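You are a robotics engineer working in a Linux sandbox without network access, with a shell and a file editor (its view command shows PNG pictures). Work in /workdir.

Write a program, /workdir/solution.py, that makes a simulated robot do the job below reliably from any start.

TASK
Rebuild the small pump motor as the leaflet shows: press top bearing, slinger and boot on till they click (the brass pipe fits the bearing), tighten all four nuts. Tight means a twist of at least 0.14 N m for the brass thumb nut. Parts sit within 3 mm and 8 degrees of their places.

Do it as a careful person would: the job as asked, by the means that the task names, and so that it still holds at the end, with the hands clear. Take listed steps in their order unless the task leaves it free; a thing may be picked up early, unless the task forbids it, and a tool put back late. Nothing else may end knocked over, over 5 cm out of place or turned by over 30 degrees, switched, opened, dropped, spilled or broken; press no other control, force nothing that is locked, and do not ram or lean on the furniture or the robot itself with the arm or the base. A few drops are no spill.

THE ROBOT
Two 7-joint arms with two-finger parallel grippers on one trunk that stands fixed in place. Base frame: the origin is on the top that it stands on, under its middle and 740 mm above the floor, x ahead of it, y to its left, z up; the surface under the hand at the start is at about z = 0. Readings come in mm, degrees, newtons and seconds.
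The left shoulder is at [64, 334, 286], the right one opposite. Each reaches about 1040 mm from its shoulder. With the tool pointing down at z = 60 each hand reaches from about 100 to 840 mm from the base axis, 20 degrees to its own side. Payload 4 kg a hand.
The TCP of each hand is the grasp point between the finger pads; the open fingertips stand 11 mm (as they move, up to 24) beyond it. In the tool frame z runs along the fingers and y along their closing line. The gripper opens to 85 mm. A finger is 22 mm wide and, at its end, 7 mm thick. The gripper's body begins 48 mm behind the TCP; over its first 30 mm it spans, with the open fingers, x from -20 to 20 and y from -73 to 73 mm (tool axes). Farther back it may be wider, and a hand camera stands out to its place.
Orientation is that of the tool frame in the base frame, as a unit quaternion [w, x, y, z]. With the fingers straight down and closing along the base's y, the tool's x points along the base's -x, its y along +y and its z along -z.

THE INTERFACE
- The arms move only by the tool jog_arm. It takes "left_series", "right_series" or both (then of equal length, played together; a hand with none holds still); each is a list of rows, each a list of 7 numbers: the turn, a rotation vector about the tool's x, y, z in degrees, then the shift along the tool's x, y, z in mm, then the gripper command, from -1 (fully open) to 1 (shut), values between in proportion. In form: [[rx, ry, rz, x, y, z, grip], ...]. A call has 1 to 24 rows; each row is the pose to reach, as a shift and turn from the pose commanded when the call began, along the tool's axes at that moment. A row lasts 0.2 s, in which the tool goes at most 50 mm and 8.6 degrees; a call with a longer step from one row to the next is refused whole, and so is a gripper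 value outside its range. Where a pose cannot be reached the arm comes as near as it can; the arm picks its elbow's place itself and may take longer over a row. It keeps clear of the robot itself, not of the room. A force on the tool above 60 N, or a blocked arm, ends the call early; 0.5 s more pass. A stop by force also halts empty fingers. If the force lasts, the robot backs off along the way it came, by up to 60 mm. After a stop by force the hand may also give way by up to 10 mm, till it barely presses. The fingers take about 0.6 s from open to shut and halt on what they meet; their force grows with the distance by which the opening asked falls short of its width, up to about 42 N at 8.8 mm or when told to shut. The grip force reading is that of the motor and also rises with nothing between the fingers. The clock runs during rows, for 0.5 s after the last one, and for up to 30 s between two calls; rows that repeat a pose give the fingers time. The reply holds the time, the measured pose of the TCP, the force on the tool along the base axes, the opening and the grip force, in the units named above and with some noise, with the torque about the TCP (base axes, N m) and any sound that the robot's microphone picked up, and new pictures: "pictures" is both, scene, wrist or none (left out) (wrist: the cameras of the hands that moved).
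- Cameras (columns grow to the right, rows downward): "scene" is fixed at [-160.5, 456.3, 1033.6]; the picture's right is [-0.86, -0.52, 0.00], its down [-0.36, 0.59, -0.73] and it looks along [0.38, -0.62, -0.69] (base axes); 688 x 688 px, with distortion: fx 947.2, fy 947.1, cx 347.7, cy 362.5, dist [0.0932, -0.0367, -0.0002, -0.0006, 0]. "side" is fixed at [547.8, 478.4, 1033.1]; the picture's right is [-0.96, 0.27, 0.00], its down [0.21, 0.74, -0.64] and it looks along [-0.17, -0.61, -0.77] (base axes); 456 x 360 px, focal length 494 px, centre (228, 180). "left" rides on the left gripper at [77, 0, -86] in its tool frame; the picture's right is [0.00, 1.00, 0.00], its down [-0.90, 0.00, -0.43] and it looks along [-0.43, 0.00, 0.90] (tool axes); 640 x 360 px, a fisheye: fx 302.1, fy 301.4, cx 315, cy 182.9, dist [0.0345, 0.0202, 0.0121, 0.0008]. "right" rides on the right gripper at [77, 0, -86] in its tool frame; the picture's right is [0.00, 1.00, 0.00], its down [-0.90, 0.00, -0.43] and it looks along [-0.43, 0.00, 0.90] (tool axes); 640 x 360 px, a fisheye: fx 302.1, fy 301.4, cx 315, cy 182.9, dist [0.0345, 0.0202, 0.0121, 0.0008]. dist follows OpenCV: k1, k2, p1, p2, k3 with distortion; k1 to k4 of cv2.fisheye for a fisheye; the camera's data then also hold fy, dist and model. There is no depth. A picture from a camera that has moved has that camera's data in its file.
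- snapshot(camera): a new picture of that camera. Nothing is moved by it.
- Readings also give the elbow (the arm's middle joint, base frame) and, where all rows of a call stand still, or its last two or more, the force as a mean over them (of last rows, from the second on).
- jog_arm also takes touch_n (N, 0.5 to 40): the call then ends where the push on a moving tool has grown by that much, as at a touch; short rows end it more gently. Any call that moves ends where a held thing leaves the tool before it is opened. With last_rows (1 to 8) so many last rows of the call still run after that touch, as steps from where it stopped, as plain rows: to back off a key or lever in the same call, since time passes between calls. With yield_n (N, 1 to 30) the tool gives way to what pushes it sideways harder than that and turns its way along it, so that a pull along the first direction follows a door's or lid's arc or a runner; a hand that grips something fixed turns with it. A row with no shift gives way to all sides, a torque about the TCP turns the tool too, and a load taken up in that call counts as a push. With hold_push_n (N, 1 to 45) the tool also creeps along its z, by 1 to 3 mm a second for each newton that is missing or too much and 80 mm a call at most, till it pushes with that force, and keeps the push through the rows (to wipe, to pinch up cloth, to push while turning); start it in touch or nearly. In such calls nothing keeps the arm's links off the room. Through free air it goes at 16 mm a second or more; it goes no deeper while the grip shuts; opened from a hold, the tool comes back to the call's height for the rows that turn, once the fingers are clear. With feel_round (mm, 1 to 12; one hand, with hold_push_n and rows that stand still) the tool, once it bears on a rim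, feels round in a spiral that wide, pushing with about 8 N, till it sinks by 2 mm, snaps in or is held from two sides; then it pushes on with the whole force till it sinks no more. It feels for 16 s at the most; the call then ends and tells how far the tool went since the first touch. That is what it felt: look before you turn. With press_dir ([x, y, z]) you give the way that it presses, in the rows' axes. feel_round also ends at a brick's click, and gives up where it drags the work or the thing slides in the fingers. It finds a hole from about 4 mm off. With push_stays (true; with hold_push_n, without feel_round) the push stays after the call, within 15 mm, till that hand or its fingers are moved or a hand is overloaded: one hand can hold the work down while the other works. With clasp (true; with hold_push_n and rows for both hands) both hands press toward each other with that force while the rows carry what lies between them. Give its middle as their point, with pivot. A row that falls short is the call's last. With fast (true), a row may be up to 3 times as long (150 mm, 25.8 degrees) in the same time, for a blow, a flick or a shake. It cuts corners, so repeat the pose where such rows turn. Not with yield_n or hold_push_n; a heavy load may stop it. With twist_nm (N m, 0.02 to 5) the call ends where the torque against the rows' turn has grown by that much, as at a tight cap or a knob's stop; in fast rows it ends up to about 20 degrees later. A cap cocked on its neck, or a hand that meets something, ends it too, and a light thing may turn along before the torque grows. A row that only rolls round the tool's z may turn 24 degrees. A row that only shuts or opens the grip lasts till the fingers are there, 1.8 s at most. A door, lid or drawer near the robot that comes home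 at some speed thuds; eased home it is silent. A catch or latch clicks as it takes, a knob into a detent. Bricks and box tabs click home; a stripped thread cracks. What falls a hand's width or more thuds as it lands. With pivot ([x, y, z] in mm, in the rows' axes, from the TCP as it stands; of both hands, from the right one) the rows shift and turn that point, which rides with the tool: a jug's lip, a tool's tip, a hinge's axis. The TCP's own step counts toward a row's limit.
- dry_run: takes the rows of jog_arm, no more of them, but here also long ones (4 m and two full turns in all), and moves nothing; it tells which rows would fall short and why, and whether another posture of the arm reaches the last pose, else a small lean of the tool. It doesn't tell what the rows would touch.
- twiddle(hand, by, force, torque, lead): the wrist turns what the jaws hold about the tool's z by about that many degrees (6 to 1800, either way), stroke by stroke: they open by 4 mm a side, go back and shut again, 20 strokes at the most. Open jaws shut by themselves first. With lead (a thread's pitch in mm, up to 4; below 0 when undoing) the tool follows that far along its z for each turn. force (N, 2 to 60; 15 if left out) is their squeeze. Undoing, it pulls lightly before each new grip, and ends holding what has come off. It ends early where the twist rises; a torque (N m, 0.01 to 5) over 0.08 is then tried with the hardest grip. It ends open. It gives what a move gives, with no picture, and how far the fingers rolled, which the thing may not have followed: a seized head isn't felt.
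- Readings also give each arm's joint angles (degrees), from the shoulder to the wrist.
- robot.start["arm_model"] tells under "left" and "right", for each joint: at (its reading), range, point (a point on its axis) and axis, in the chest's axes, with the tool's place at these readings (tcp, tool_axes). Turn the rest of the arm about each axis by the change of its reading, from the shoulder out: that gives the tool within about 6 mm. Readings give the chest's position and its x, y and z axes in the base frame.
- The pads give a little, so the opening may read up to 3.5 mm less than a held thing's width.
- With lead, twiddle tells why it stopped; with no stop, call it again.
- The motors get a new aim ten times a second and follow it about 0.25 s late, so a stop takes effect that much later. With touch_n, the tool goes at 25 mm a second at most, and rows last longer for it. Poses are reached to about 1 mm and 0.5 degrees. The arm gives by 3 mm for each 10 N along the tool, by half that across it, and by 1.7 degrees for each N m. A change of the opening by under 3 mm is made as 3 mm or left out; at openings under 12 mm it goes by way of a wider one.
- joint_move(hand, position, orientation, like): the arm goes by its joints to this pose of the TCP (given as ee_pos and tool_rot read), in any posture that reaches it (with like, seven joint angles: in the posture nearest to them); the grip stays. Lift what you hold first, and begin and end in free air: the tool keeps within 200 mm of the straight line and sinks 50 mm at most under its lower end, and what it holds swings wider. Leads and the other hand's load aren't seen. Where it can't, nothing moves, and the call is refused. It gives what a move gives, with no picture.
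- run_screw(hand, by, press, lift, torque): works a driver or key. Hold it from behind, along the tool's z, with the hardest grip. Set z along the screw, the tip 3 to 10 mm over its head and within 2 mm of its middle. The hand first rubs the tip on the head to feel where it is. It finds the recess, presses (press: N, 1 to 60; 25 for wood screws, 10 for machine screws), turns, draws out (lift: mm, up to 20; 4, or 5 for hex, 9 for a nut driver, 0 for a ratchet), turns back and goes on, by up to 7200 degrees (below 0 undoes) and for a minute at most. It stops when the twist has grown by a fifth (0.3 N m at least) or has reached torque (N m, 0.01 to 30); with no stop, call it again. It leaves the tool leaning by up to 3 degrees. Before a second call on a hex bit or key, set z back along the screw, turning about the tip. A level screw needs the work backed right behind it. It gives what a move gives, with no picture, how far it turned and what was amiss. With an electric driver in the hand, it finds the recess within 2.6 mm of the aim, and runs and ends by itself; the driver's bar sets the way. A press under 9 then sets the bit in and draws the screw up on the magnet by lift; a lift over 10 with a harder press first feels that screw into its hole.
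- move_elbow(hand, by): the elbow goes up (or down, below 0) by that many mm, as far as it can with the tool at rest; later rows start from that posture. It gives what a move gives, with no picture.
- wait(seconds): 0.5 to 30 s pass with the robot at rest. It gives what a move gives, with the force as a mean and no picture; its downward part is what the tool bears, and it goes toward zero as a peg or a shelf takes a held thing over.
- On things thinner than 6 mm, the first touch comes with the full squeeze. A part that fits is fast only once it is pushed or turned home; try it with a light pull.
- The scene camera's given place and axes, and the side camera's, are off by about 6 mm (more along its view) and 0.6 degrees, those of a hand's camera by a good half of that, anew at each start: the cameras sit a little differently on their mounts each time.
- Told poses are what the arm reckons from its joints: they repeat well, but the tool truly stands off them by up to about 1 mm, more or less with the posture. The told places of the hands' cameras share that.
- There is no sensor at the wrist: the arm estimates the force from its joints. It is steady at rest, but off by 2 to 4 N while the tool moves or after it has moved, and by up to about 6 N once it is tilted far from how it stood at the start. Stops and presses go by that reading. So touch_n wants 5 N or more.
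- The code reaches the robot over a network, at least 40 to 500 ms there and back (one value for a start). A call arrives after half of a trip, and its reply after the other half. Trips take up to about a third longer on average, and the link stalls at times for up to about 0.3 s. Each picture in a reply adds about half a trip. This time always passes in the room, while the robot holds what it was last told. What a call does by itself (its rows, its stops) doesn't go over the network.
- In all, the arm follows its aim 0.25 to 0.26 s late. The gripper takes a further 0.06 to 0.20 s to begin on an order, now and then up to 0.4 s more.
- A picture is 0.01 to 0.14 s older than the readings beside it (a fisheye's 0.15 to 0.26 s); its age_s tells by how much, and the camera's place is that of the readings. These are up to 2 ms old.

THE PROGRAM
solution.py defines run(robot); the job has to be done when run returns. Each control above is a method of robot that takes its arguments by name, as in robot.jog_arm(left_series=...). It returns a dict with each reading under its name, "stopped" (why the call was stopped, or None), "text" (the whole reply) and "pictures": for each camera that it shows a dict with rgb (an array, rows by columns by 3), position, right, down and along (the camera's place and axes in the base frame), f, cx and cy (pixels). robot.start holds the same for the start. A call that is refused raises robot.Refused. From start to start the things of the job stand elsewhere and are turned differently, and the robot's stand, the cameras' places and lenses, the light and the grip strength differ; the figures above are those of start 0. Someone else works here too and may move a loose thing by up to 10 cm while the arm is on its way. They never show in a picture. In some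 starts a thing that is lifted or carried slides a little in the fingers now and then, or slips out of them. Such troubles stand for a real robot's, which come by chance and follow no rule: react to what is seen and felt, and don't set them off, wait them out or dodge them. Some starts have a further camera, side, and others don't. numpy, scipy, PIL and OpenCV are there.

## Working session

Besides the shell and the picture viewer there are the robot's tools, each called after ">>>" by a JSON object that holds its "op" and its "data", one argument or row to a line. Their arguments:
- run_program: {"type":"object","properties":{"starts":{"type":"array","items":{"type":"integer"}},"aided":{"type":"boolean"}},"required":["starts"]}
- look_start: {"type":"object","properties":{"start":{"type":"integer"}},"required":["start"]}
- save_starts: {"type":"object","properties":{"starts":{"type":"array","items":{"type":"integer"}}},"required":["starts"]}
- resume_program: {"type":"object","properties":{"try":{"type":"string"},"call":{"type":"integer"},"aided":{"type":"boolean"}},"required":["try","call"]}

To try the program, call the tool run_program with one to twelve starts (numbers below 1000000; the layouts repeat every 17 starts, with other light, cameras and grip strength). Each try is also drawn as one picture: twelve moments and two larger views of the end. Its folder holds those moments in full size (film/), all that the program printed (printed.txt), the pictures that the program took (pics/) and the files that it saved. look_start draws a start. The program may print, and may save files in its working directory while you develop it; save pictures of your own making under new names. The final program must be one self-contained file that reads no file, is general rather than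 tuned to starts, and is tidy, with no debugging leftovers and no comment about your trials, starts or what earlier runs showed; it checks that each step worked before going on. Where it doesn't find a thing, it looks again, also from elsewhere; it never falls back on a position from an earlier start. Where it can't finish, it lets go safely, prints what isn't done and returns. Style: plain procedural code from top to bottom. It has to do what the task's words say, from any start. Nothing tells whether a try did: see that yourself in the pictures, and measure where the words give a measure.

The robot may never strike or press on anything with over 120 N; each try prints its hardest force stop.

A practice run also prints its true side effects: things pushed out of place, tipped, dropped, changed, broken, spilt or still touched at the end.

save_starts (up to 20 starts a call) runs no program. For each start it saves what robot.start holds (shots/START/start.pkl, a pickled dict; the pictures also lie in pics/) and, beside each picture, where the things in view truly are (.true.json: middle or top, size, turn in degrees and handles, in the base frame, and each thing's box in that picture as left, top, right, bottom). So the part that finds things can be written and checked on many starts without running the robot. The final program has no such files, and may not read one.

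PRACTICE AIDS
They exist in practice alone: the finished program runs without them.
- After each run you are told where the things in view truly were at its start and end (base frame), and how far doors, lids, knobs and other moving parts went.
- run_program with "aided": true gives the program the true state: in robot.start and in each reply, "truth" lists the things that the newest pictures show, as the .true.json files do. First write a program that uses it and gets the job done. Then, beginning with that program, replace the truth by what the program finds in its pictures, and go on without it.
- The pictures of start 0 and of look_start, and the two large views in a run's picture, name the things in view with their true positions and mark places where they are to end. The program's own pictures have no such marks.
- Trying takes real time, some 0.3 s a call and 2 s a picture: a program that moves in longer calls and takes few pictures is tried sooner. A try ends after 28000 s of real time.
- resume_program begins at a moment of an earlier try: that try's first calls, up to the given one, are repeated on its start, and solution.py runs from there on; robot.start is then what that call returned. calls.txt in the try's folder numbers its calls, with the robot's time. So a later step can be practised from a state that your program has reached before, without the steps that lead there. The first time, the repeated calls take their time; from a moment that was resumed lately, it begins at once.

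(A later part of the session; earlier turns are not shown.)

```bash
cd /workdir/dev/src; cat 10_head.py 12_dbg.py 15_parts.py 20_geom.py 25_hand.py
```

```text
"""Rebuilds the small pump motor on its jig, in the order of the leaflet.

The right hand does the work and finds everything with its own camera; the left hand is parked.
Lengths are in mm and angles in degrees. A hand pose is [x, y, z, heading, lean]: the heading is
the direction in which the hand's camera sticks out, the lean tips the wrist toward that side.
"""
import functools
import heapq
import itertools
import math
from types import SimpleNamespace

import cv2
import numpy as np
from scipy.spatial.transform import Rotation

# What is known about the robot and the bench while the program runs.
S = SimpleNamespace()

import time, pickle, base64, zlib
np.set_printoptions(suppress=True, precision=1, linewidth=200)
T0 = time.time(); LOG = open('log.txt', 'w'); CALLS = [0]; PICS = [0]; TAG = ['']
def log(*a):
    print('[%d %.0f/%.0f]' % (CALLS[0], S.reply.get('time_s', 0), time.time() - T0), *[round(float(x), 2) if isinstance(x, (float, np.floating)) else x for x in a], file=LOG, flush=True)
def note(control, arguments):
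    CALLS[0] += 1; r = S.reply
    extra = [k + (': %s' % (v,) if v is not None and v is not True else '') for k, v in r.items() if not k.startswith(('left_', 'right_', 'chest', 'text', 'time_s', 'pictures', 'stopped', 'truth', 'arm_model', 'right joints'))]
    extra += ['TEXT ' + l for l in r.get('text', '').splitlines() if l.strip() and not l.startswith(('left_', 'right_', 'chest', 'time_s', 'right joints', 'left joints', 'stopped')) and not any(l[:12] in e for e in extra)]
    opts = {k: v for k, v in arguments.items() if k not in ('right_series', 'left_series', 'pictures', 'position', 'orientation', 'like', 'hand')}
    if 'right_ee_pos' in r:
        log('   ', control[:5], opts or '', np.r_[tool()[0], here()[3:]], 'w', r['right_width'], 'F', np.array(r['right_ft_force']), (r['stopped'] or '').replace('the force on the tool changed by as much as was asked','TOUCH').replace('(right hand)','').split('; the commanded')[0], *extra)
    else: log('   ', control, opts, *extra)
    watch_truth()
def keep(picture):
    PICS[0] += 1; tcp, R = tool()
    pickle.dump(dict(picture, tcp=tcp, R=R, width=opening(), tag=TAG[0], mount=S.mount, held=S.held, jig=getattr(S, 'jig', None), jig_yaw=getattr(S, 'jig_yaw', 0), truth=S.reply.get('truth')), open('p%03d.pkl' % PICS[0], 'wb'))
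    log('    picture', PICS[0], TAG[0])
def checkpoint(step, name):
    TAG[0] = str(step)
    pickle.dump({k: v for k, v in vars(S).items() if k not in ('robot', 'reply', 'dbg', 'cams')}, open('state_%s.pkl' % step, 'wb'))
    log('=== step', step, 'after call', CALLS[0], name)
    if step >= LAST: S.heights = None; del STEPS[1:]; raise Done
def restore(steps):
    if STATE:
        vars(S).update(pickle.loads(zlib.decompress(base64.b64decode(STATE)))); del steps[:int(FIRST)]
    return bool(STATE)
SEEN = []
class Done(Exception): pass
def watch_truth():
    for t in S.reply.get('truth') or []:
        c = np.array(t['centre'])
        if S.held and S.held.kind in t['name'] and np.linalg.norm(c - held_foot()) < t['size'][2] / 2 + 25: continue
        if not any(n == t['name'] and np.linalg.norm(c - o) < 2.5 and abs(k - t['tilt']) < 3 for n, o, k in SEEN):
            if sum(n == t['name'] for n, o, k in SEEN) >= max([v for k, v in COUNTS.items() if k in t['name']] + [1]) - ('nut' in t['name']):
                log('    TRUTH', t['name'], t['centre'], 'yaw', t['yaw'], 'tilt', t['tilt'], t['foot_top_z'])
            SEEN.append((t['name'], c, t['tilt']))
def versus_truth():
    tcp, R = tool(); h = S.held
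    for t in S.reply.get('truth') or []:
        mid = tcp + R @ (h.foot + h.axes[:, 2] * t['size'][2] / 2)
        if h.kind in t['name'] and np.linalg.norm(t['centre'] - mid) < 30:
            log('    held truly off by', (t['centre'] - mid) @ R, 'tilt', t['tilt'], 'told tilt', round(math.degrees(math.acos(min(1, (R @ h.axes)[2, 2]))), 1))

# The jig, in its own frame: x points away from its label, z up from the bench.
STUDS = [(35.35, 35.35), (35.35, -35.35), (-35.35, -35.35), (-35.35, 35.35)]
STUD_TOP = 128.8
SHAFT_TOP = 160.
CUP = (0., 80.3)
PITCH = 0.8

# Colours relative to the green mat: the logs of brightness, red over green and blue over green,
# and how far each may stray.
COLOURS = {
    'mat': ((-0.3, 0, 0), (0.7, 0.05, 0.05)),
    'glare': ((0.5, 0.15, 0), (0.25, 0.08, 0.2)),
    'steel': ((-0.2, 0.15, 0.07), (0.7, 0.07, 0.07)),
    'cream': ((0.1, 0.18, 0.03), (0.4, 0.07, 0.07)),
    'black': ((-1.2, 0.09, 0.05), (0.7, 0.15, 0.15)),
    'red': ((-0.6, 1, 0.2), (0.9, 0.5, 0.14)),
    'copper': ((-1.1, 0.75, -0.4), (0.8, 0.3, 0.25)),
    'brass': ((-0.2, 0.27, -0.55), (0.8, 0.15, 0.35)),
    'blue': ((-0.2, -0.33, 0.32), (0.9, 0.2, 0.12)),
    'orange': ((0, 0.58, -0.8), (0.6, 0.25, 0.6)),
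}

# The parts as upright tubes (inner radius, outer radius, foot, top, colour); the first is the plainest.
SHAPES = {
    'spring': [(11.8, 14.5, 2, 5.5, 'steel')],
    'bearing': [(8, 12.4, 0, 9, 'red'), (5, 8, 0, 9, None), (12.4, 15, 0, 9, None)],
    'stator': [(22, 32, 10, 63, 'copper'), (38.3, 41, 0, 80, 'black')],
    'rotor': [(0, 16.9, 48.5, 51, 'steel'), (12.7, 16.9, 48.5, 51, None), (0, 18.3, 21, 48.5, None),
              (0, 4.8, 0, 126, None), (0, 3.5, 126, 138, None)],
    'fan': [(8.8, 30, 8.5, 10.5, 'cream'), (5, 8.8, 0, 28, 'cream')],
    'sleeve': [(5.3, 7.8, 0, 12, 'brass')],
    'bell': [(20, 41.3, 4, 12, 'steel'), (6.6, 20, 12, 32, 'steel')],
    'spacer': [(2.9, 7, 0, 10, 'black')],
    'nut': [(2.5, 10.7, 4, 13, 'brass')],
    'slinger': [(5, 8.5, 0, 11.4, 'blue'), (8.5, 12.5, 0, 2, 'blue')],
    'capacitor': [(0, 11.5, 54, 55.2, 'cream'), (0, 12.6, 0, 54, None)],
    'boot': [(0, 13.3, 19.8, 21.8, 'orange'), (0, 15.5, 0, 19.8, None)],
    'pipe': [(5.6, 10.4, 58, 64, 'brass'), (5.6, 7.6, 0, 58, None)],
}
COUNTS = {'bearing': 2, 'spacer': 4, 'nut': 4}

# Where each part is held: its radius there, the fingertips' height, and the height of what lies under them.
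GRIPS = {
    'spring': (14.5, 3, 0), 'bearing': (15, 4, 0), 'stator': (41, 56, 0), 'rotor': (5, 102, 49),
    'fan': (8.8, 21.5, 19.5), 'sleeve': (7.8, 3, 0), 'bell': (20, 20, 15), 'spacer': (7, 2.5, 0),
    'nut': (10.7, 4.5, 0), 'slinger': (8.5, 3.5, 2), 'capacitor': (12.5, 36, 0), 'boot': (15.3, 6, 0),
    'pipe': (10.2, 48, 0),
}

# ---------------------------------------------------------------- geometry and cameras

def wrap(angle, period=360):
    return (angle + period / 2) % period - period / 2


def unit(angle):
    return np.array([math.cos(math.radians(angle)), math.sin(math.radians(angle))])


def bearing_of(v):
    return math.degrees(math.atan2(v[1], v[0]))


def turn_about(axis, angle):
    x, y, z = axis
    k = np.array([[0, -z, y], [z, 0, -x], [-y, x, 0]])
    return np.eye(3) + math.sin(math.radians(angle)) * k + (1 - math.cos(math.radians(angle))) * k @ k


def turn_between(axes, other):
    return Rotation.from_matrix(axes.T @ other).as_rotvec(degrees=True)


def spin(angle):
    return turn_about((0, 0, 1), angle)


def tool_axes(heading, lean):
    return spin(heading) @ turn_about((0, 1, 0), lean) @ np.diag([1., -1, -1])


def disc_grid(radius, step):
    g = np.arange(-round(radius / step), round(radius / step) + 1) * step
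    points = np.stack(np.meshgrid(g, g, [0.]), -1).reshape(-1, 3)
    return points[np.linalg.norm(points, axis=1) <= radius + 1e-6]


def project(cam, points):
    """The pixels at which points of the base frame show."""
    v = (np.asarray(points, float) - cam.eye) @ cam.axes.T
    k, r = cam.dist, np.hypot(v[..., 0], v[..., 1]) + 1e-9
    if cam.fisheye:
        t = np.minimum(np.arctan2(r, v[..., 2]), 1.5)
        t2 = t * t
        t = t * (1 + t2 * (k[0] + t2 * (k[1] + t2 * (k[2] + t2 * k[3]))))
    else:
        t = r / np.maximum(v[..., 2], 1e-3)
        t2 = np.minimum(t * t, 1)
        t = t * (1 + t2 * (k[0] + t2 * k[1]))
    return cam.centre + cam.focal * v[..., :2] * (t / r)[..., None]


def sample(image, pixels):
    """The image at these pixels; zero outside of it."""
    flat = np.asarray(pixels, np.float32).reshape(-1, 2)
    padded = np.zeros((-(-len(flat) // 256) * 256 or 256, 2), np.float32)
    padded[:len(flat)] = flat
    values = cv2.remap(image, padded.reshape(-1, 256, 2), None, cv2.INTER_LINEAR)
    return values.reshape(len(padded), -1)[:len(flat)].reshape(pixels.shape[:-1] + image.shape[2:])


def mounted(cam, mount):
    """The camera with its mount's error (a shift and a turn in its own axes) taken out."""
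    out = SimpleNamespace(**vars(cam))
    out.eye = cam.told_eye + mount[:3] @ cam.told_axes
    out.axes = Rotation.from_rotvec(mount[3:6], degrees=True).as_matrix() @ cam.told_axes
    return out


def read_picture(picture):
    """A picture with its camera, its edge directions and its colours relative to the green mat."""
    u, _, vt = np.linalg.svd(np.array([picture['right'], picture['down'], picture['along']], float))
    cam = SimpleNamespace(
        told_eye=np.array(picture['position'], float), told_axes=u @ vt,
        focal=np.array([picture['f'], picture.get('fy', picture['f'])]),
        centre=np.array([picture['cx'], picture['cy']]), dist=picture.get('dist', [0] * 5),
        fisheye=picture.get('model') == 'fisheye',
        likes={}, image=cv2.GaussianBlur(np.asarray(picture['rgb'], np.float32), (0, 0), 0.6))
    cam.rgb = picture['rgb']  #DBG
    cam.clear = np.zeros(cam.image.shape[:2], np.float32)
    cam.clear[3:-3, 3:-3] = 1
    logs = np.log(cam.image + 4)
    cam.image = np.sqrt(128 * cam.image + 500) * 2
    cam.image += cv2.GaussianBlur(cam.image - cam.image.mean(2, keepdims=True), (0, 0), 0.7) * 1.5
    dx, dy = (cv2.Sobel(cam.image, -1, a, 1 - a, scale=1 / 8) for a in (1, 0))
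    cam.tensor = np.dstack([(dx * dx).sum(2), (dx * dy).sum(2), (dy * dy).sum(2)])
    tone = np.dstack([logs[..., 1], logs[..., 0] - logs[..., 1], logs[..., 2] - logs[..., 1]])
    some = tone[::3, ::3].reshape(-1, 3)
    green = some[(some[:, 1] + some[:, 2] < -0.2) & (some[:, 1:].max(1) < -0.02) & (some[:, 0] > 3.8)]
    cam.tone = tone - (np.median(green, 0) if len(green) > 200 else np.float32([4.9, -0.16, -0.14]))
    return mounted(cam, np.zeros(6))


# ---------------------------------------------------------------- the shape of the hand

def fingertip(width):
    """How far the fingertips stand beyond the TCP at this opening."""
    return math.sqrt(57.15 ** 2 - (width / 2 - 5.3) ** 2) - 32.7


def finger_boxes(width):
    """Boxes (x, y and z ranges in the tool frame) round the finger on the +y side."""
    t, h = fingertip(width), width / 2
    return [(-11, 11, h, h + 7.5, t - 10, t), (-11, 11, h, h + 10, t - 22, t - 10),
            (-11, 11, h, h + 13, t - 38, t - 22), (-20, 20, h - 3, h + 26, t - 50, t - 38),
            (-20, 20, h / 2, h + 31, t - 75, t - 50)]


def box_points(box, step):
    sides = [np.linspace(box[i], box[i + 1], math.ceil((box[i + 1] - box[i]) / step) + 1) for i in (0, 2, 4)]
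    return np.stack(np.meshgrid(*sides), -1).reshape(-1, 3)


def blank_out(cam, points):
    """Marks what lies behind these points (a convex body) as unseen."""
    hull = cv2.convexHull(np.clip(project(cam, points), -2000, 2000).round().astype(np.int32))
    cv2.fillConvexPoly(cam.clear, hull, 0)
    cv2.polylines(cam.clear, [hull], True, 0, 2)


def hand_view(picture, tcp, axes, width):
    """A picture of the hand's camera, with the fingers blanked out."""
    cam = mounted(read_picture(picture), S.mount)
    cam.tcp, cam.tool = tcp, axes
    for box in finger_boxes(width):
        for side in (1, -1):
            blank_out(cam, box_points(box, 20) * [1, side, 1] @ axes.T + tcp)
    return cam
```

```bash
cd /workdir/dev/src; cat 30_edges.py 35_jig.py 40_find.py 45_room.py
```

```text
# ---------------------------------------------------------------- fitting outlines to edges

def circle(x, y, z, r, count=None):
    """Points on a level circle, each followed by its tangent."""
    count = count or int(np.clip(4 * r, 20, 64))
    a = (np.arange(count) + 0.5) * 2 * np.pi / count
    return np.stack([x + r * np.cos(a), y + r * np.sin(a), z + 0 * a, -np.sin(a), np.cos(a), 0 * a], 1)


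def segment(a, b, count):
    a, b = np.array(a, float), np.array(b, float)
    along = a + (b - a) * (np.arange(count)[:, None] + 0.5) / count
    return np.hstack([along, np.tile((b - a) / np.linalg.norm(b - a), (count, 1))])


def flanks(x, y, r, z0, z1, eye):
    """The two upright lines that bound a cylinder as it is seen from the eye."""
    d = eye[:2] - [x, y]
    if np.linalg.norm(d) < r + 20:
        return np.zeros((0, 6))
    half = math.degrees(math.acos(r / np.linalg.norm(d)))
    feet = [[x, y] + r * unit(bearing_of(d) + side * half) for side in (1, -1)]
    return np.vstack([segment([*p, z0], [*p, z1], max(1, int((z1 - z0) / 3))) for p in feet])


def placed(edges, origin, axes):
    return np.hstack([edges[:, :3] @ axes.T + origin, edges[:, 3:] @ axes.T])


def hidden(points, eye, tubes, slack=0.35):
    """Which points lie behind tubes (inner radius, outer radius, foot, top) about the z axis."""
    d, out = eye - points, np.zeros(len(points), bool)
    d[:, 2] = np.maximum(d[:, 2], 1e-3)
    nearest = -(points[:, :2] * d[:, :2]).sum(1) / ((d[:, :2] ** 2).sum(1) + 1e-9)
    for inner, outer, z0, z1 in tubes:
        t0 = np.maximum((z0 + slack - points[:, 2]) / d[:, 2], 0)
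        t1 = np.minimum((z1 - slack - points[:, 2]) / d[:, 2], 1)
        r = [np.linalg.norm(points[:, :2] + t[:, None] * d[:, :2], axis=1)
             for t in (t0, t1, np.clip(nearest, t0, np.maximum(t0, t1)))]
        out |= (t1 > t0) & (r[2] < outer - slack) & (np.maximum(r[0], r[1]) > (inner + slack if inner else -1))
    return out


def in_view(cam, edges):
    return edges[sample(cam.clear, project(cam, edges[:, :3])) > 0.9]


def pixels_and_normals(cam, edges):
    pixels = project(cam, edges[:, :3])
    t = project(cam, edges[:, :3] + 0.1 * edges[:, 3:]) - pixels
    t /= np.linalg.norm(t, axis=1, keepdims=True) + 1e-9
    return pixels, np.stack([t[:, 1], -t[:, 0]], 1)


def shifted(cam, image, points, shifts):
    """The image at these points, for each small shift of them."""
    pixels = project(cam, points)
    slope = np.stack([project(cam, points + e) - pixels for e in np.eye(3)], -1)
    return sample(image, pixels + np.einsum('pij,sj->spi', slope, shifts))


def edge_score(cam, edges, shifts):
    """For each shift of the outline, how well it lies on edges of its own direction (up to 1)."""
    if not len(edges):
        return np.zeros(len(shifts))
    n, t = pixels_and_normals(cam, edges)[1], shifted(cam, cam.tensor, edges[:, :3], shifts)
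    across = t[..., 0] * n[:, 0] ** 2 + 2 * t[..., 1] * n[:, 0] * n[:, 1] + t[..., 2] * n[:, 1] ** 2
    g = np.sqrt(np.maximum(across, 0)) - np.sqrt(np.maximum(t[..., 0] + t[..., 2] - across, 0))
    return (g / (np.abs(g) + 12)).mean(1)


def nearest_edges(cam, pixels, normals, reach):
    """The strongest edge near each pixel along its normal: where it lies, and its weight."""
    s = np.arange(-math.ceil(2 * reach) - 3, math.ceil(2 * reach) + 4) * 0.5
    tangents = np.stack([-normals[:, 1], normals[:, 0]], 1)
    profile = sum(sample(cam.image, (pixels + k * tangents)[:, None] + s[:, None] * normals[:, None])
                  for k in (-1, 0, 1)) / 3
    g, s = np.linalg.norm(profile[:, 3:] - profile[:, :-3], axis=2), s[2:-3] + 0.25
    peaks = g[:, 1:-1] * (g[:, 1:-1] >= np.maximum(g[:, :-2], g[:, 2:]))
    i, rows = np.argmax(peaks * np.exp(-0.5 * (1.5 * s / reach) ** 2), 1), np.arange(len(g))
    a, b, c = g[rows, i], g[rows, i + 1], g[rows, i + 2]
    offset = s[i] + 0.25 * np.clip((a - c) / np.minimum(a - 2 * b + c, -1e-6), -1, 1)
    return pixels + offset[:, None] * normals, np.clip((peaks[rows, i] - 4) / 16, 0, 1)


def fit_edges(model, start, spread, reaches=(2.5, 2, 1.5), prior=None):
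    """Fits model(x), a list of (camera, outline), to the pictures.

    Returns x and the share of the outline that lies on an edge.
    """
    x, spread = np.array(start, float), np.array(spread, float)
    prior = x.copy() if prior is None else np.array(prior, float)
    if sum(len(edges) for _, edges in model(x)) < 8:
        return x, 0.
    for reach in reaches:
        found = []
        for cam, edges in model(x):
            pixels, normals = pixels_and_normals(cam, edges)
            found.append((normals, *nearest_edges(cam, pixels, normals, reach)))

        def misfit(x):
            return np.concatenate([((project(cam, edges[:, :3]) - at) * normals).sum(1)
                                   for (cam, edges), (normals, at, _) in zip(model(x), found)])

        strength, r0 = np.concatenate([f[2] for f in found]), misfit(x)
        slope = np.stack([(misfit(x + 0.01 * e) - r0) / 0.01 for e in np.eye(len(x))], 1)
        step = np.zeros(len(x))
        for k in range(6):
            w = strength / (1 + ((r0 + slope @ step) / max(0.4, reach / (2 + k))) ** 2)
            normal = slope.T @ (w[:, None] * slope) + np.diag(spread ** -2)
            step = -np.linalg.solve(normal, slope.T @ (w * r0) + (x - prior) / spread ** 2)
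        x = x + step
    S.dbg = (model(x), found, np.sqrt(np.diag(np.linalg.inv(normal))))  #DBG
    return x, float(np.mean((np.abs(r0 + slope @ step) < 0.7) & (strength > 0.2)))


# ---------------------------------------------------------------- the jig

def jig_outline(eye):
    """The edges of the bare jig that show from the eye, in the jig's frame."""
    edges = [segment((x, -45, 8), (x, 45, 8), 24) for x in (-64.1, -52.5)]
    edges += [circle(0, 0, 26.9, 15.25), circle(0, 0, 26.9, 19.6)]
    if eye[0] < 65:
        edges.append(segment((65.1, -58, 8), (65.1, 58, 8), 24))
    for side in (1, -1):
        edges.append(segment((-64, 45.1 * side, 8), (-52.5, 45.1 * side, 8), 5))
        edges += [circle(58 * end, 54 * side, 11.1, 3.85, 10) for end in (1, -1)]
        if eye[1] * side < 62:
            edges.append(segment((-60, 61.8 * side, 8), (60, 61.8 * side, 8), 24))
    edges += [stud_outline(x, y, 70, eye) for x, y in STUDS]
    return np.vstack(edges)


def stud_outline(x, y, foot, eye):
    tip = circle(x, y, STUD_TOP, 2.35, 16)
    away = (tip[:, :2] - [x, y]) @ unit(bearing_of([x, y] - eye[:2])) > 0.3
    return np.vstack([tip[away], flanks(x, y, 2.35, foot, STUD_TOP - 1, eye)])


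def rough_jig(cams):
    """Looks for a blue square with a grey middle in green surroundings. Returns its place or None."""
    x, y = np.meshgrid(np.arange(100, 700, 3.), np.arange(-600, 400, 3.), indexing='ij')
    a, b = np.meshgrid(np.arange(-90, 91, 3.), np.arange(-90, 91, 3.))
    r, m = np.hypot(a, b), np.maximum(abs(a), abs(b))
    score = 0
    for cam in cams:
        pixels = project(cam, np.dstack([x, y, 0 * x + 8]))
        tone, seen = sample(cam.tone, pixels), sample(cam.clear, pixels)
        blue = seen * (tone[..., 2] > 0.25) * (tone[..., 2] - tone[..., 1] > 0.35)
        green = seen * (np.abs(tone[..., 1:]).max(2) < 0.1)
        score = score + cv2.filter2D(blue, -1, ((m < 60) & (r > 44)) * 1. - (r < 38) - (m > 70))
        score = score + cv2.filter2D(green, -1, (m > 70) * 0.15 - (m < 60) * 0.5)
    best = np.unravel_index(score.argmax(), score.shape)
    log('rough jig', x[best], y[best], score[best])
    return np.array([x[best], y[best]]) if score[best] > 500 else None


def calibrate(cams, rough):
    """Fits the camera's mount and the jig's pose to views of the jig. Returns them and the fit's quality."""
    origin, shifts, outlines, found = np.array([*rough, 0]), disc_grid(22, 1), [], []
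    for cam in cams:
        flat = jig_outline(cam.eye - origin)
        flat = flat[flat[:, 2] < 12]
        yaws = [np.median([f[1] for f in found])] if found else np.arange(-9, 10, 1.5)
        scores = np.array([edge_score(cam, in_view(cam, placed(flat, origin, spin(a))), shifts) for a in yaws])
        i, j = np.unravel_index(scores.argmax(), scores.shape)
        found.append((origin + shifts[j], yaws[i]))
    slope = np.vstack([np.hstack([np.eye(2), -cam.told_axes[:, :2].T]) for cam in cams])
    guess = np.linalg.solve(slope.T @ slope + np.diag([0, 0, 0.01, 0.01, 0.01]),
                            slope.T @ np.concatenate([f[0][:2] for f in found]))
    origin, axes = np.array([*guess[:2], 0]), spin(found[0][1])
    for cam in cams:
        cam = mounted(cam, np.array([*guess[2:], 0, 0, 0]))
        edges = in_view(cam, placed(jig_outline((cam.eye - origin) @ axes), origin, axes))
        outlines.append(placed(edges, -origin @ axes, axes.T))

    def model(x):
        return [(mounted(cam, x[:6]), placed(edges, x[6:9], spin(x[9]))) for cam, edges in zip(cams, outlines)]

    start = np.array([*guess[2:], 0, 0, 0, *origin, found[0][1]])
    x, quality = fit_edges(model, start, [4, 4, 4, 0.4, 0.4, 0.4, 9, 9, 0.3, 3], (4, 3, 2.5, 2, 1.5, 1.5),
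                           prior=np.r_[np.zeros(6), start[6:]])
    log('calibration', x, quality)
    return x[:6], x[6:9], x[9], quality


# ---------------------------------------------------------------- finding the parts

def likeness(cam, colour):
    """How much each pixel looks like that colour (0 to 1)."""
    if colour not in cam.likes:
        middle, spread = np.float32(COLOURS[colour])
        like = 1 / (1 + (((cam.tone - middle) / spread) ** 2).sum(-1) ** 2 / 4)
        cam.likes[colour] = np.maximum(like, 0.6 * likeness(cam, 'glare')) if colour == 'brass' else like
    return cam.likes[colour]


def radius_of(kind):
    return max(tube[1] for tube in SHAPES[kind])


def reach_of(kind):
    return 58 if kind == 'bell' else radius_of(kind)


def height_of(kind):
    return max(tube[3] for tube in SHAPES[kind])


def part_outline(kind, eye):
    """The edges of a part that show from the eye, in the part's frame."""
    tubes = [tube[:4] for tube in SHAPES[kind]]
    rims = {(r, z1) for inner, outer, _, z1 in tubes for r in (inner, outer) if r}
    rims |= {(outer, 0) for _, outer, z0, z1 in tubes if z0 == 0 and z1 > 8}
    edges = [circle(0, 0, z, r) for r, z in sorted(rims)]
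    edges += [flanks(0, 0, outer, z0, z1, eye) for _, outer, z0, z1 in tubes if z1 - z0 > 15]
    edges = np.vstack(edges)
    return edges[~hidden(edges[:, :3], eye, tubes)]


def colour_score(cam, kind, origin, shifts):
    """For each shift, how well the part's faces and the ground round it have the colours they should."""
    tubes, eye, scores = [tube[:4] for tube in SHAPES[kind]], cam.eye - origin, []
    faces = [([inner + share * (outer - inner) for share in (0.3, 0.7)], z1, colour)
             for inner, outer, _, z1, colour in SHAPES[kind] if colour]
    ground = [radius_of(kind) + 3] + [7] * (kind == 'spring')
    for radii, z, colour in faces + [(ground, 0, 'mat')]:
        points = np.vstack([circle(0, 0, z, r, 24)[:, :3] for r in radii])
        points = in_view(cam, points[~hidden(points, eye, tubes)] + origin)
        scores.append(shifted(cam, likeness(cam, colour), points, shifts).mean(1) if len(points) else 0 * shifts[:, 0])
    return np.mean(scores[:-1], 0) * (0.4 + 0.6 * scores[-1])


def view_weight(cam, points):
    """How well the camera sees these points: best from near, from above and clear of the fingers."""
    d = cam.eye - points
    return sample(cam.clear, project(cam, points)) * (d[..., 2] / (d * d).sum(-1) * 300) ** 4


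def best_views(cams, kind, xy, count=4):
    rim = circle(*xy, SHAPES[kind][0][3], SHAPES[kind][0][1], 12)[:, :3]
    weights = [view_weight(cam, rim).min() for cam in cams]
    return [cams[i] for i in np.argsort(weights)[::-1][:count] if weights[i] > 0.1 * max(weights)]


def examine(cams, kind, xy):
    """Fits a part that stands on the bench near xy. Returns its place and how sure that is (0 to 1)."""
    origin, cams = np.array([*xy, S.bench]), best_views(cams, kind, xy)
    if not cams:
        return np.array(xy), 0.
    shifts = disc_grid(4 + radius_of(kind) / 5, 0.7)
    edges = np.mean([edge_score(cam, in_view(cam, placed(part_outline(kind, cam.eye - origin), origin, np.eye(3))), shifts)
                     for cam in cams], 0)
    colours = np.mean([colour_score(cam, kind, origin, shifts) for cam in cams], 0)
    scores = (edges + 0.2 * (kind == 'spring')) * colours
    S.why = (round(float(edges[scores.argmax()]), 2), round(float(colours[scores.argmax()]), 2), len(cams))  #DBG
    return (origin + shifts[scores.argmax()])[:2], float(scores.max())


def candidates(cams, kind, ground, count):
    """The cells of a ground grid where the part's plainest face has its colour, with the mat round it."""
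    inner, outer, _, z, colour = SHAPES[kind][0]
    points, step, rim = ground + [0, 0, z], ground[1, 0, 0] - ground[0, 0, 0], radius_of(kind)
    total, weight = 0, 0.02
    for cam in cams:
        w = view_weight(cam, points)[..., None] ** 0.5
        likes = np.dstack([likeness(cam, colour) * (1 - likeness(cam, 'mat')), likeness(cam, 'mat')])
        total, weight = total + w * sample(likes, project(cam, points)), weight + w
    g = np.arange(-round((rim + 8) / step), round((rim + 8) / step) + 1) * step
    r = np.hypot(*np.meshgrid(g, g))
    face, around = (r >= inner) & (r <= outer), (r > rim + 2) & (r <= rim + 8)
    likes = np.float32(total / weight)
    face, around = (cv2.filter2D(likes[..., i], -1, ring / ring.sum(), borderType=cv2.BORDER_CONSTANT)
                    for i, ring in enumerate((face, around)))
    score = face * around ** (2 if kind == 'spacer' else 1)
    peaks = np.argwhere((score >= cv2.dilate(score, np.ones((9, 9)))) & (score > 0.03))
    return [ground[i, j, :2] for i, j in sorted(peaks, key=lambda p: -score[p[0], p[1]])[:count]]


def ground_grid(low, high, step=2.):
    x, y = np.meshgrid(np.arange(low[0], high[0], step), np.arange(low[1], high[1], step), indexing='ij')
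    return np.dstack([x, y, 0 * x + S.bench])


def find_parts(cams, wanted, ground, others=()):
    """The best match for each wanted kind of part, so that no two of them or of the others overlap."""
    rivals = {'nut', 'sleeve'} if {'nut', 'sleeve'} & set(wanted) else set()
    matches = [(*examine(cams, kind, xy), kind) for kind in sorted(set(wanted) | rivals)
               for xy in candidates(cams, kind, ground, wanted.count(kind) + 20)]
    wanted, taken, found = list(wanted), list(others), []
    for xy, sure, kind in sorted(matches, key=lambda m: -m[1] - (radius_of(m[2]) > 25)):
        part = SimpleNamespace(kind=kind, xy=xy, sure=sure, yaw=0., tight=False)
        if sure < 0.16 or np.abs(xy - S.jig[:2]).max() < 62 or any(
                np.linalg.norm(xy - p.xy) < radius_of(kind) + reach_of(p.kind) - 6 for p in taken):
            continue
        taken.append(part)
        if kind in wanted:
            wanted.remove(kind)
            found.append(part)
    return found


def ear_outline(yaw):
    rims = [circle(*(50 * unit(yaw + 45 + 90 * i)), 12, r) for i in range(4) for r in (2.9, 7.3)]
    rims = np.vstack(rims)
    return rims[np.hypot(rims[:, 0], rims[:, 1]) > 46]


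def pinpoint(cam, part):
    """Measures a part on the bench from close by. Returns whether it is still about where it was."""
    xy, sure = examine([cam], part.kind, part.xy)
    log('pinpoint', part.kind, xy - part.xy, sure, S.why)
    if sure < 0.17:
        return False
    origin = np.array([*xy, S.bench])
    edges, yaw = part_outline(part.kind, cam.eye - origin), 0
    if part.kind == 'bell':
        yaw = max(range(90), key=lambda a: edge_score(
            cam, in_view(cam, placed(ear_outline(a), origin, np.eye(3))), disc_grid(1, 1)).max())
        edges = np.vstack([edges, ear_outline(yaw)])
    edges = placed(in_view(cam, placed(edges, origin, np.eye(3))), -origin, np.eye(3))
    x, share = fit_edges(lambda x: [(cam, placed(edges, origin + [x[0], x[1], 0], spin(x[2])))], [0, 0, 0],
                         [1, 1, 1 if part.kind == 'bell' else 0.01])
    log('   fit', x, share)
    part.xy = xy + x[:2]
    if part.kind == 'bell':
        part.yaw = yaw + x[2]
    return True


def nameplate(cams, xy):
    """Which way the stator's nameplate faces, by how much that is in doubt, and how well each side was seen."""
    angles = np.arange(360)
    normals = np.array([[*unit(a), 0] for a in angles])
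    foot, contrast, weight = normals * 41.3 + [*xy, S.bench], 0, 1e-6
    for cam in cams:
        pixels = project(cam, foot + np.array([[[0, 0, z]] for z in (27, 33, 39, 45, 51, 67, 70, 73)]))
        light, d = sample(cam.tone, pixels)[..., 0], cam.eye - foot - [0, 0, 40]
        facing = (d * normals).sum(1) / (d * d).sum(1) * 300
        w = np.maximum(facing - 0.12, 0) ** 2 * sample(cam.clear, pixels).min(0)
        contrast, weight = contrast + w * (np.median(light[:5], 0) - light[5:].mean(0)), weight + w
    seen = np.minimum(weight / 0.02, 1)
    evidence = seen * (np.clip(contrast / weight, 0, 0.6) - 0.3)
    scores = np.array([evidence[np.abs(wrap(angles - a)) <= 42].sum() for a in angles])
    likely = wrap(angles[scores > scores.max() - 0.6] - scores.argmax())
    return scores.argmax() + likely.mean(), np.ptp(likely) + 360 * (scores.max() < 4), seen

# ---------------------------------------------------------------- room for the hand

CELL = 2.
LEVELS = np.r_[0:160:5, 160:400:20]
BODY = [(-20, 20, 0, 68, -95, -48), (38, 99, 0, 18, -125, -81), (-58, -30, 0, 20, -118, -82), (35, 80, 0, 46, -170, -135)]


def map_bench(cams):
    """Maps the heights of all that isn't a loose part: what the mat was never seen through is solid."""
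    ground = ground_grid(S.jig[:2] + [-480, -560], S.jig[:2] + [420, 340], CELL)
    bare = [cv2.morphologyEx(np.float32(likeness(cam, 'mat') > 0.5) * cam.clear, cv2.MORPH_OPEN, np.ones((3, 3)))
            for cam in cams]
    heights = np.full(ground.shape[:2], 110, np.float32)
    for z in (80, 60, 45, 30, 20, 10, 1):
        for cam, mat in zip(cams, bare):
            heights[sample(mat, project(cam, ground + [0, 0, z])) > 0.5] = z - 1
    wall = np.argmax((heights == 0).sum(0) > 60)
    S.corner = ground[0, 0, :2]
    for part in S.loose:
        draw_disc(heights, part.xy, reach_of(part.kind) + 5, 0)
    x, y = np.moveaxis((ground - S.jig) @ spin(S.jig_yaw), 2, 0)[:2]
    heights[(abs(x) < 80) & (y > -75) & (y < 105)] = 0
    heights = cv2.morphologyEx(heights, cv2.MORPH_OPEN, np.ones((3, 3)))
    heights[(abs(x) < 65) & (abs(y) < 62)] = 11
    ahead = ground[:, 0, 0] > S.jig[0] + 120
    solid = heights[ahead] > 0
    heights[ahead] = solid * (np.cumsum(solid, 0) * CELL * 1.8 + 4)
    heights[:, :wall] = 999
    draw_disc(heights, S.base, 50, 999)
    S.heights, S.wall = heights, ground[0, wall, 1]


def draw_disc(heights, xy, radius, height):
    x, y = ((np.asarray(xy) - S.corner) / CELL * 16).round().astype(int).tolist()
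    cv2.circle(heights, (y, x), int(radius / CELL * 16), float(height), -1, shift=4)


def free_room(but=(), finished=False, margin=0):
    """For each level, how far each cell is from anything that rises above it.

    Some loose parts may be left out, the rest given a margin, and the motor taken as finished.
    """
    heights, fitted = S.heights.copy(), SHAPES if finished else S.fitted
    discs = [(p.xy, reach_of(p.kind) + margin, height_of(p.kind) + 8 * (p.kind == 'capacitor'))
             for p in S.loose if not any(p is other for other in but)]
    discs += [(on_jig(*stud)[:2], 11 if 'bell' in fitted else 3, 138 if 'nut' in fitted else 131) for stud in STUDS]
    discs += [(S.jig[:2], 42, 132 if 'bell' in fitted else 103 if 'stator' in fitted else 31),
              (S.jig[:2], 15, (SHAFT_TOP + 32 * (S.pipe is not None)) * ('rotor' in fitted)),
              (on_jig(*CUP)[:2], 16, 84 if 'capacitor' in fitted else 32)]
    for xy, radius, height in discs:
        disc = np.zeros_like(heights)
        draw_disc(disc, xy, radius, height)
        heights = np.maximum(heights, disc)
    return np.array([cv2.distanceTransform(np.uint8(heights <= level), cv2.DIST_L2, 5) for level in LEVELS]) * CELL - 1


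def gap(room, points, below=3):
    """The least level distance from these points to anything that rises to within `below` of them."""
    level = np.maximum(np.searchsorted(LEVELS, points[:, 2] - S.bench - below, 'right') - 1, 0)
    cells = np.clip(((points[:, :2] - S.corner) / CELL).round().astype(int), 0, np.array(room.shape[1:]) - 1)
    return room[level, cells[:, 0], cells[:, 1]].min()


@functools.lru_cache(None)
def hand_points(width):
    """Points on the fingers, and on the rest of the hand and the wrist, in the tool frame."""
    fingers, body = (np.vstack([box_points(box, step) * [1, side, 1] for box in boxes for side in (1, -1)])
                     for boxes, step in ((finger_boxes(width), 8), (BODY, 12)))
    wrist = [circle(0, 0, z, 38 if z > -170 else 45, 24)[:, :3] for z in range(-99, -340, -20)]
    return fingers, np.vstack([body, *wrist])


def hand_gap(room, tcp, axes, width):
    """How much room the hand has to spare; its body is given 4 mm more than its fingers."""
    fingers, body = (points @ axes.T + tcp for points in hand_points(round(width)))
    return min(gap(room, fingers), gap(room, body, 6) - 4, body[:, 2].min() - 12)


def on_jig(x, y, z=0):
    return S.jig + spin(S.jig_yaw) @ [x, y, z]
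```

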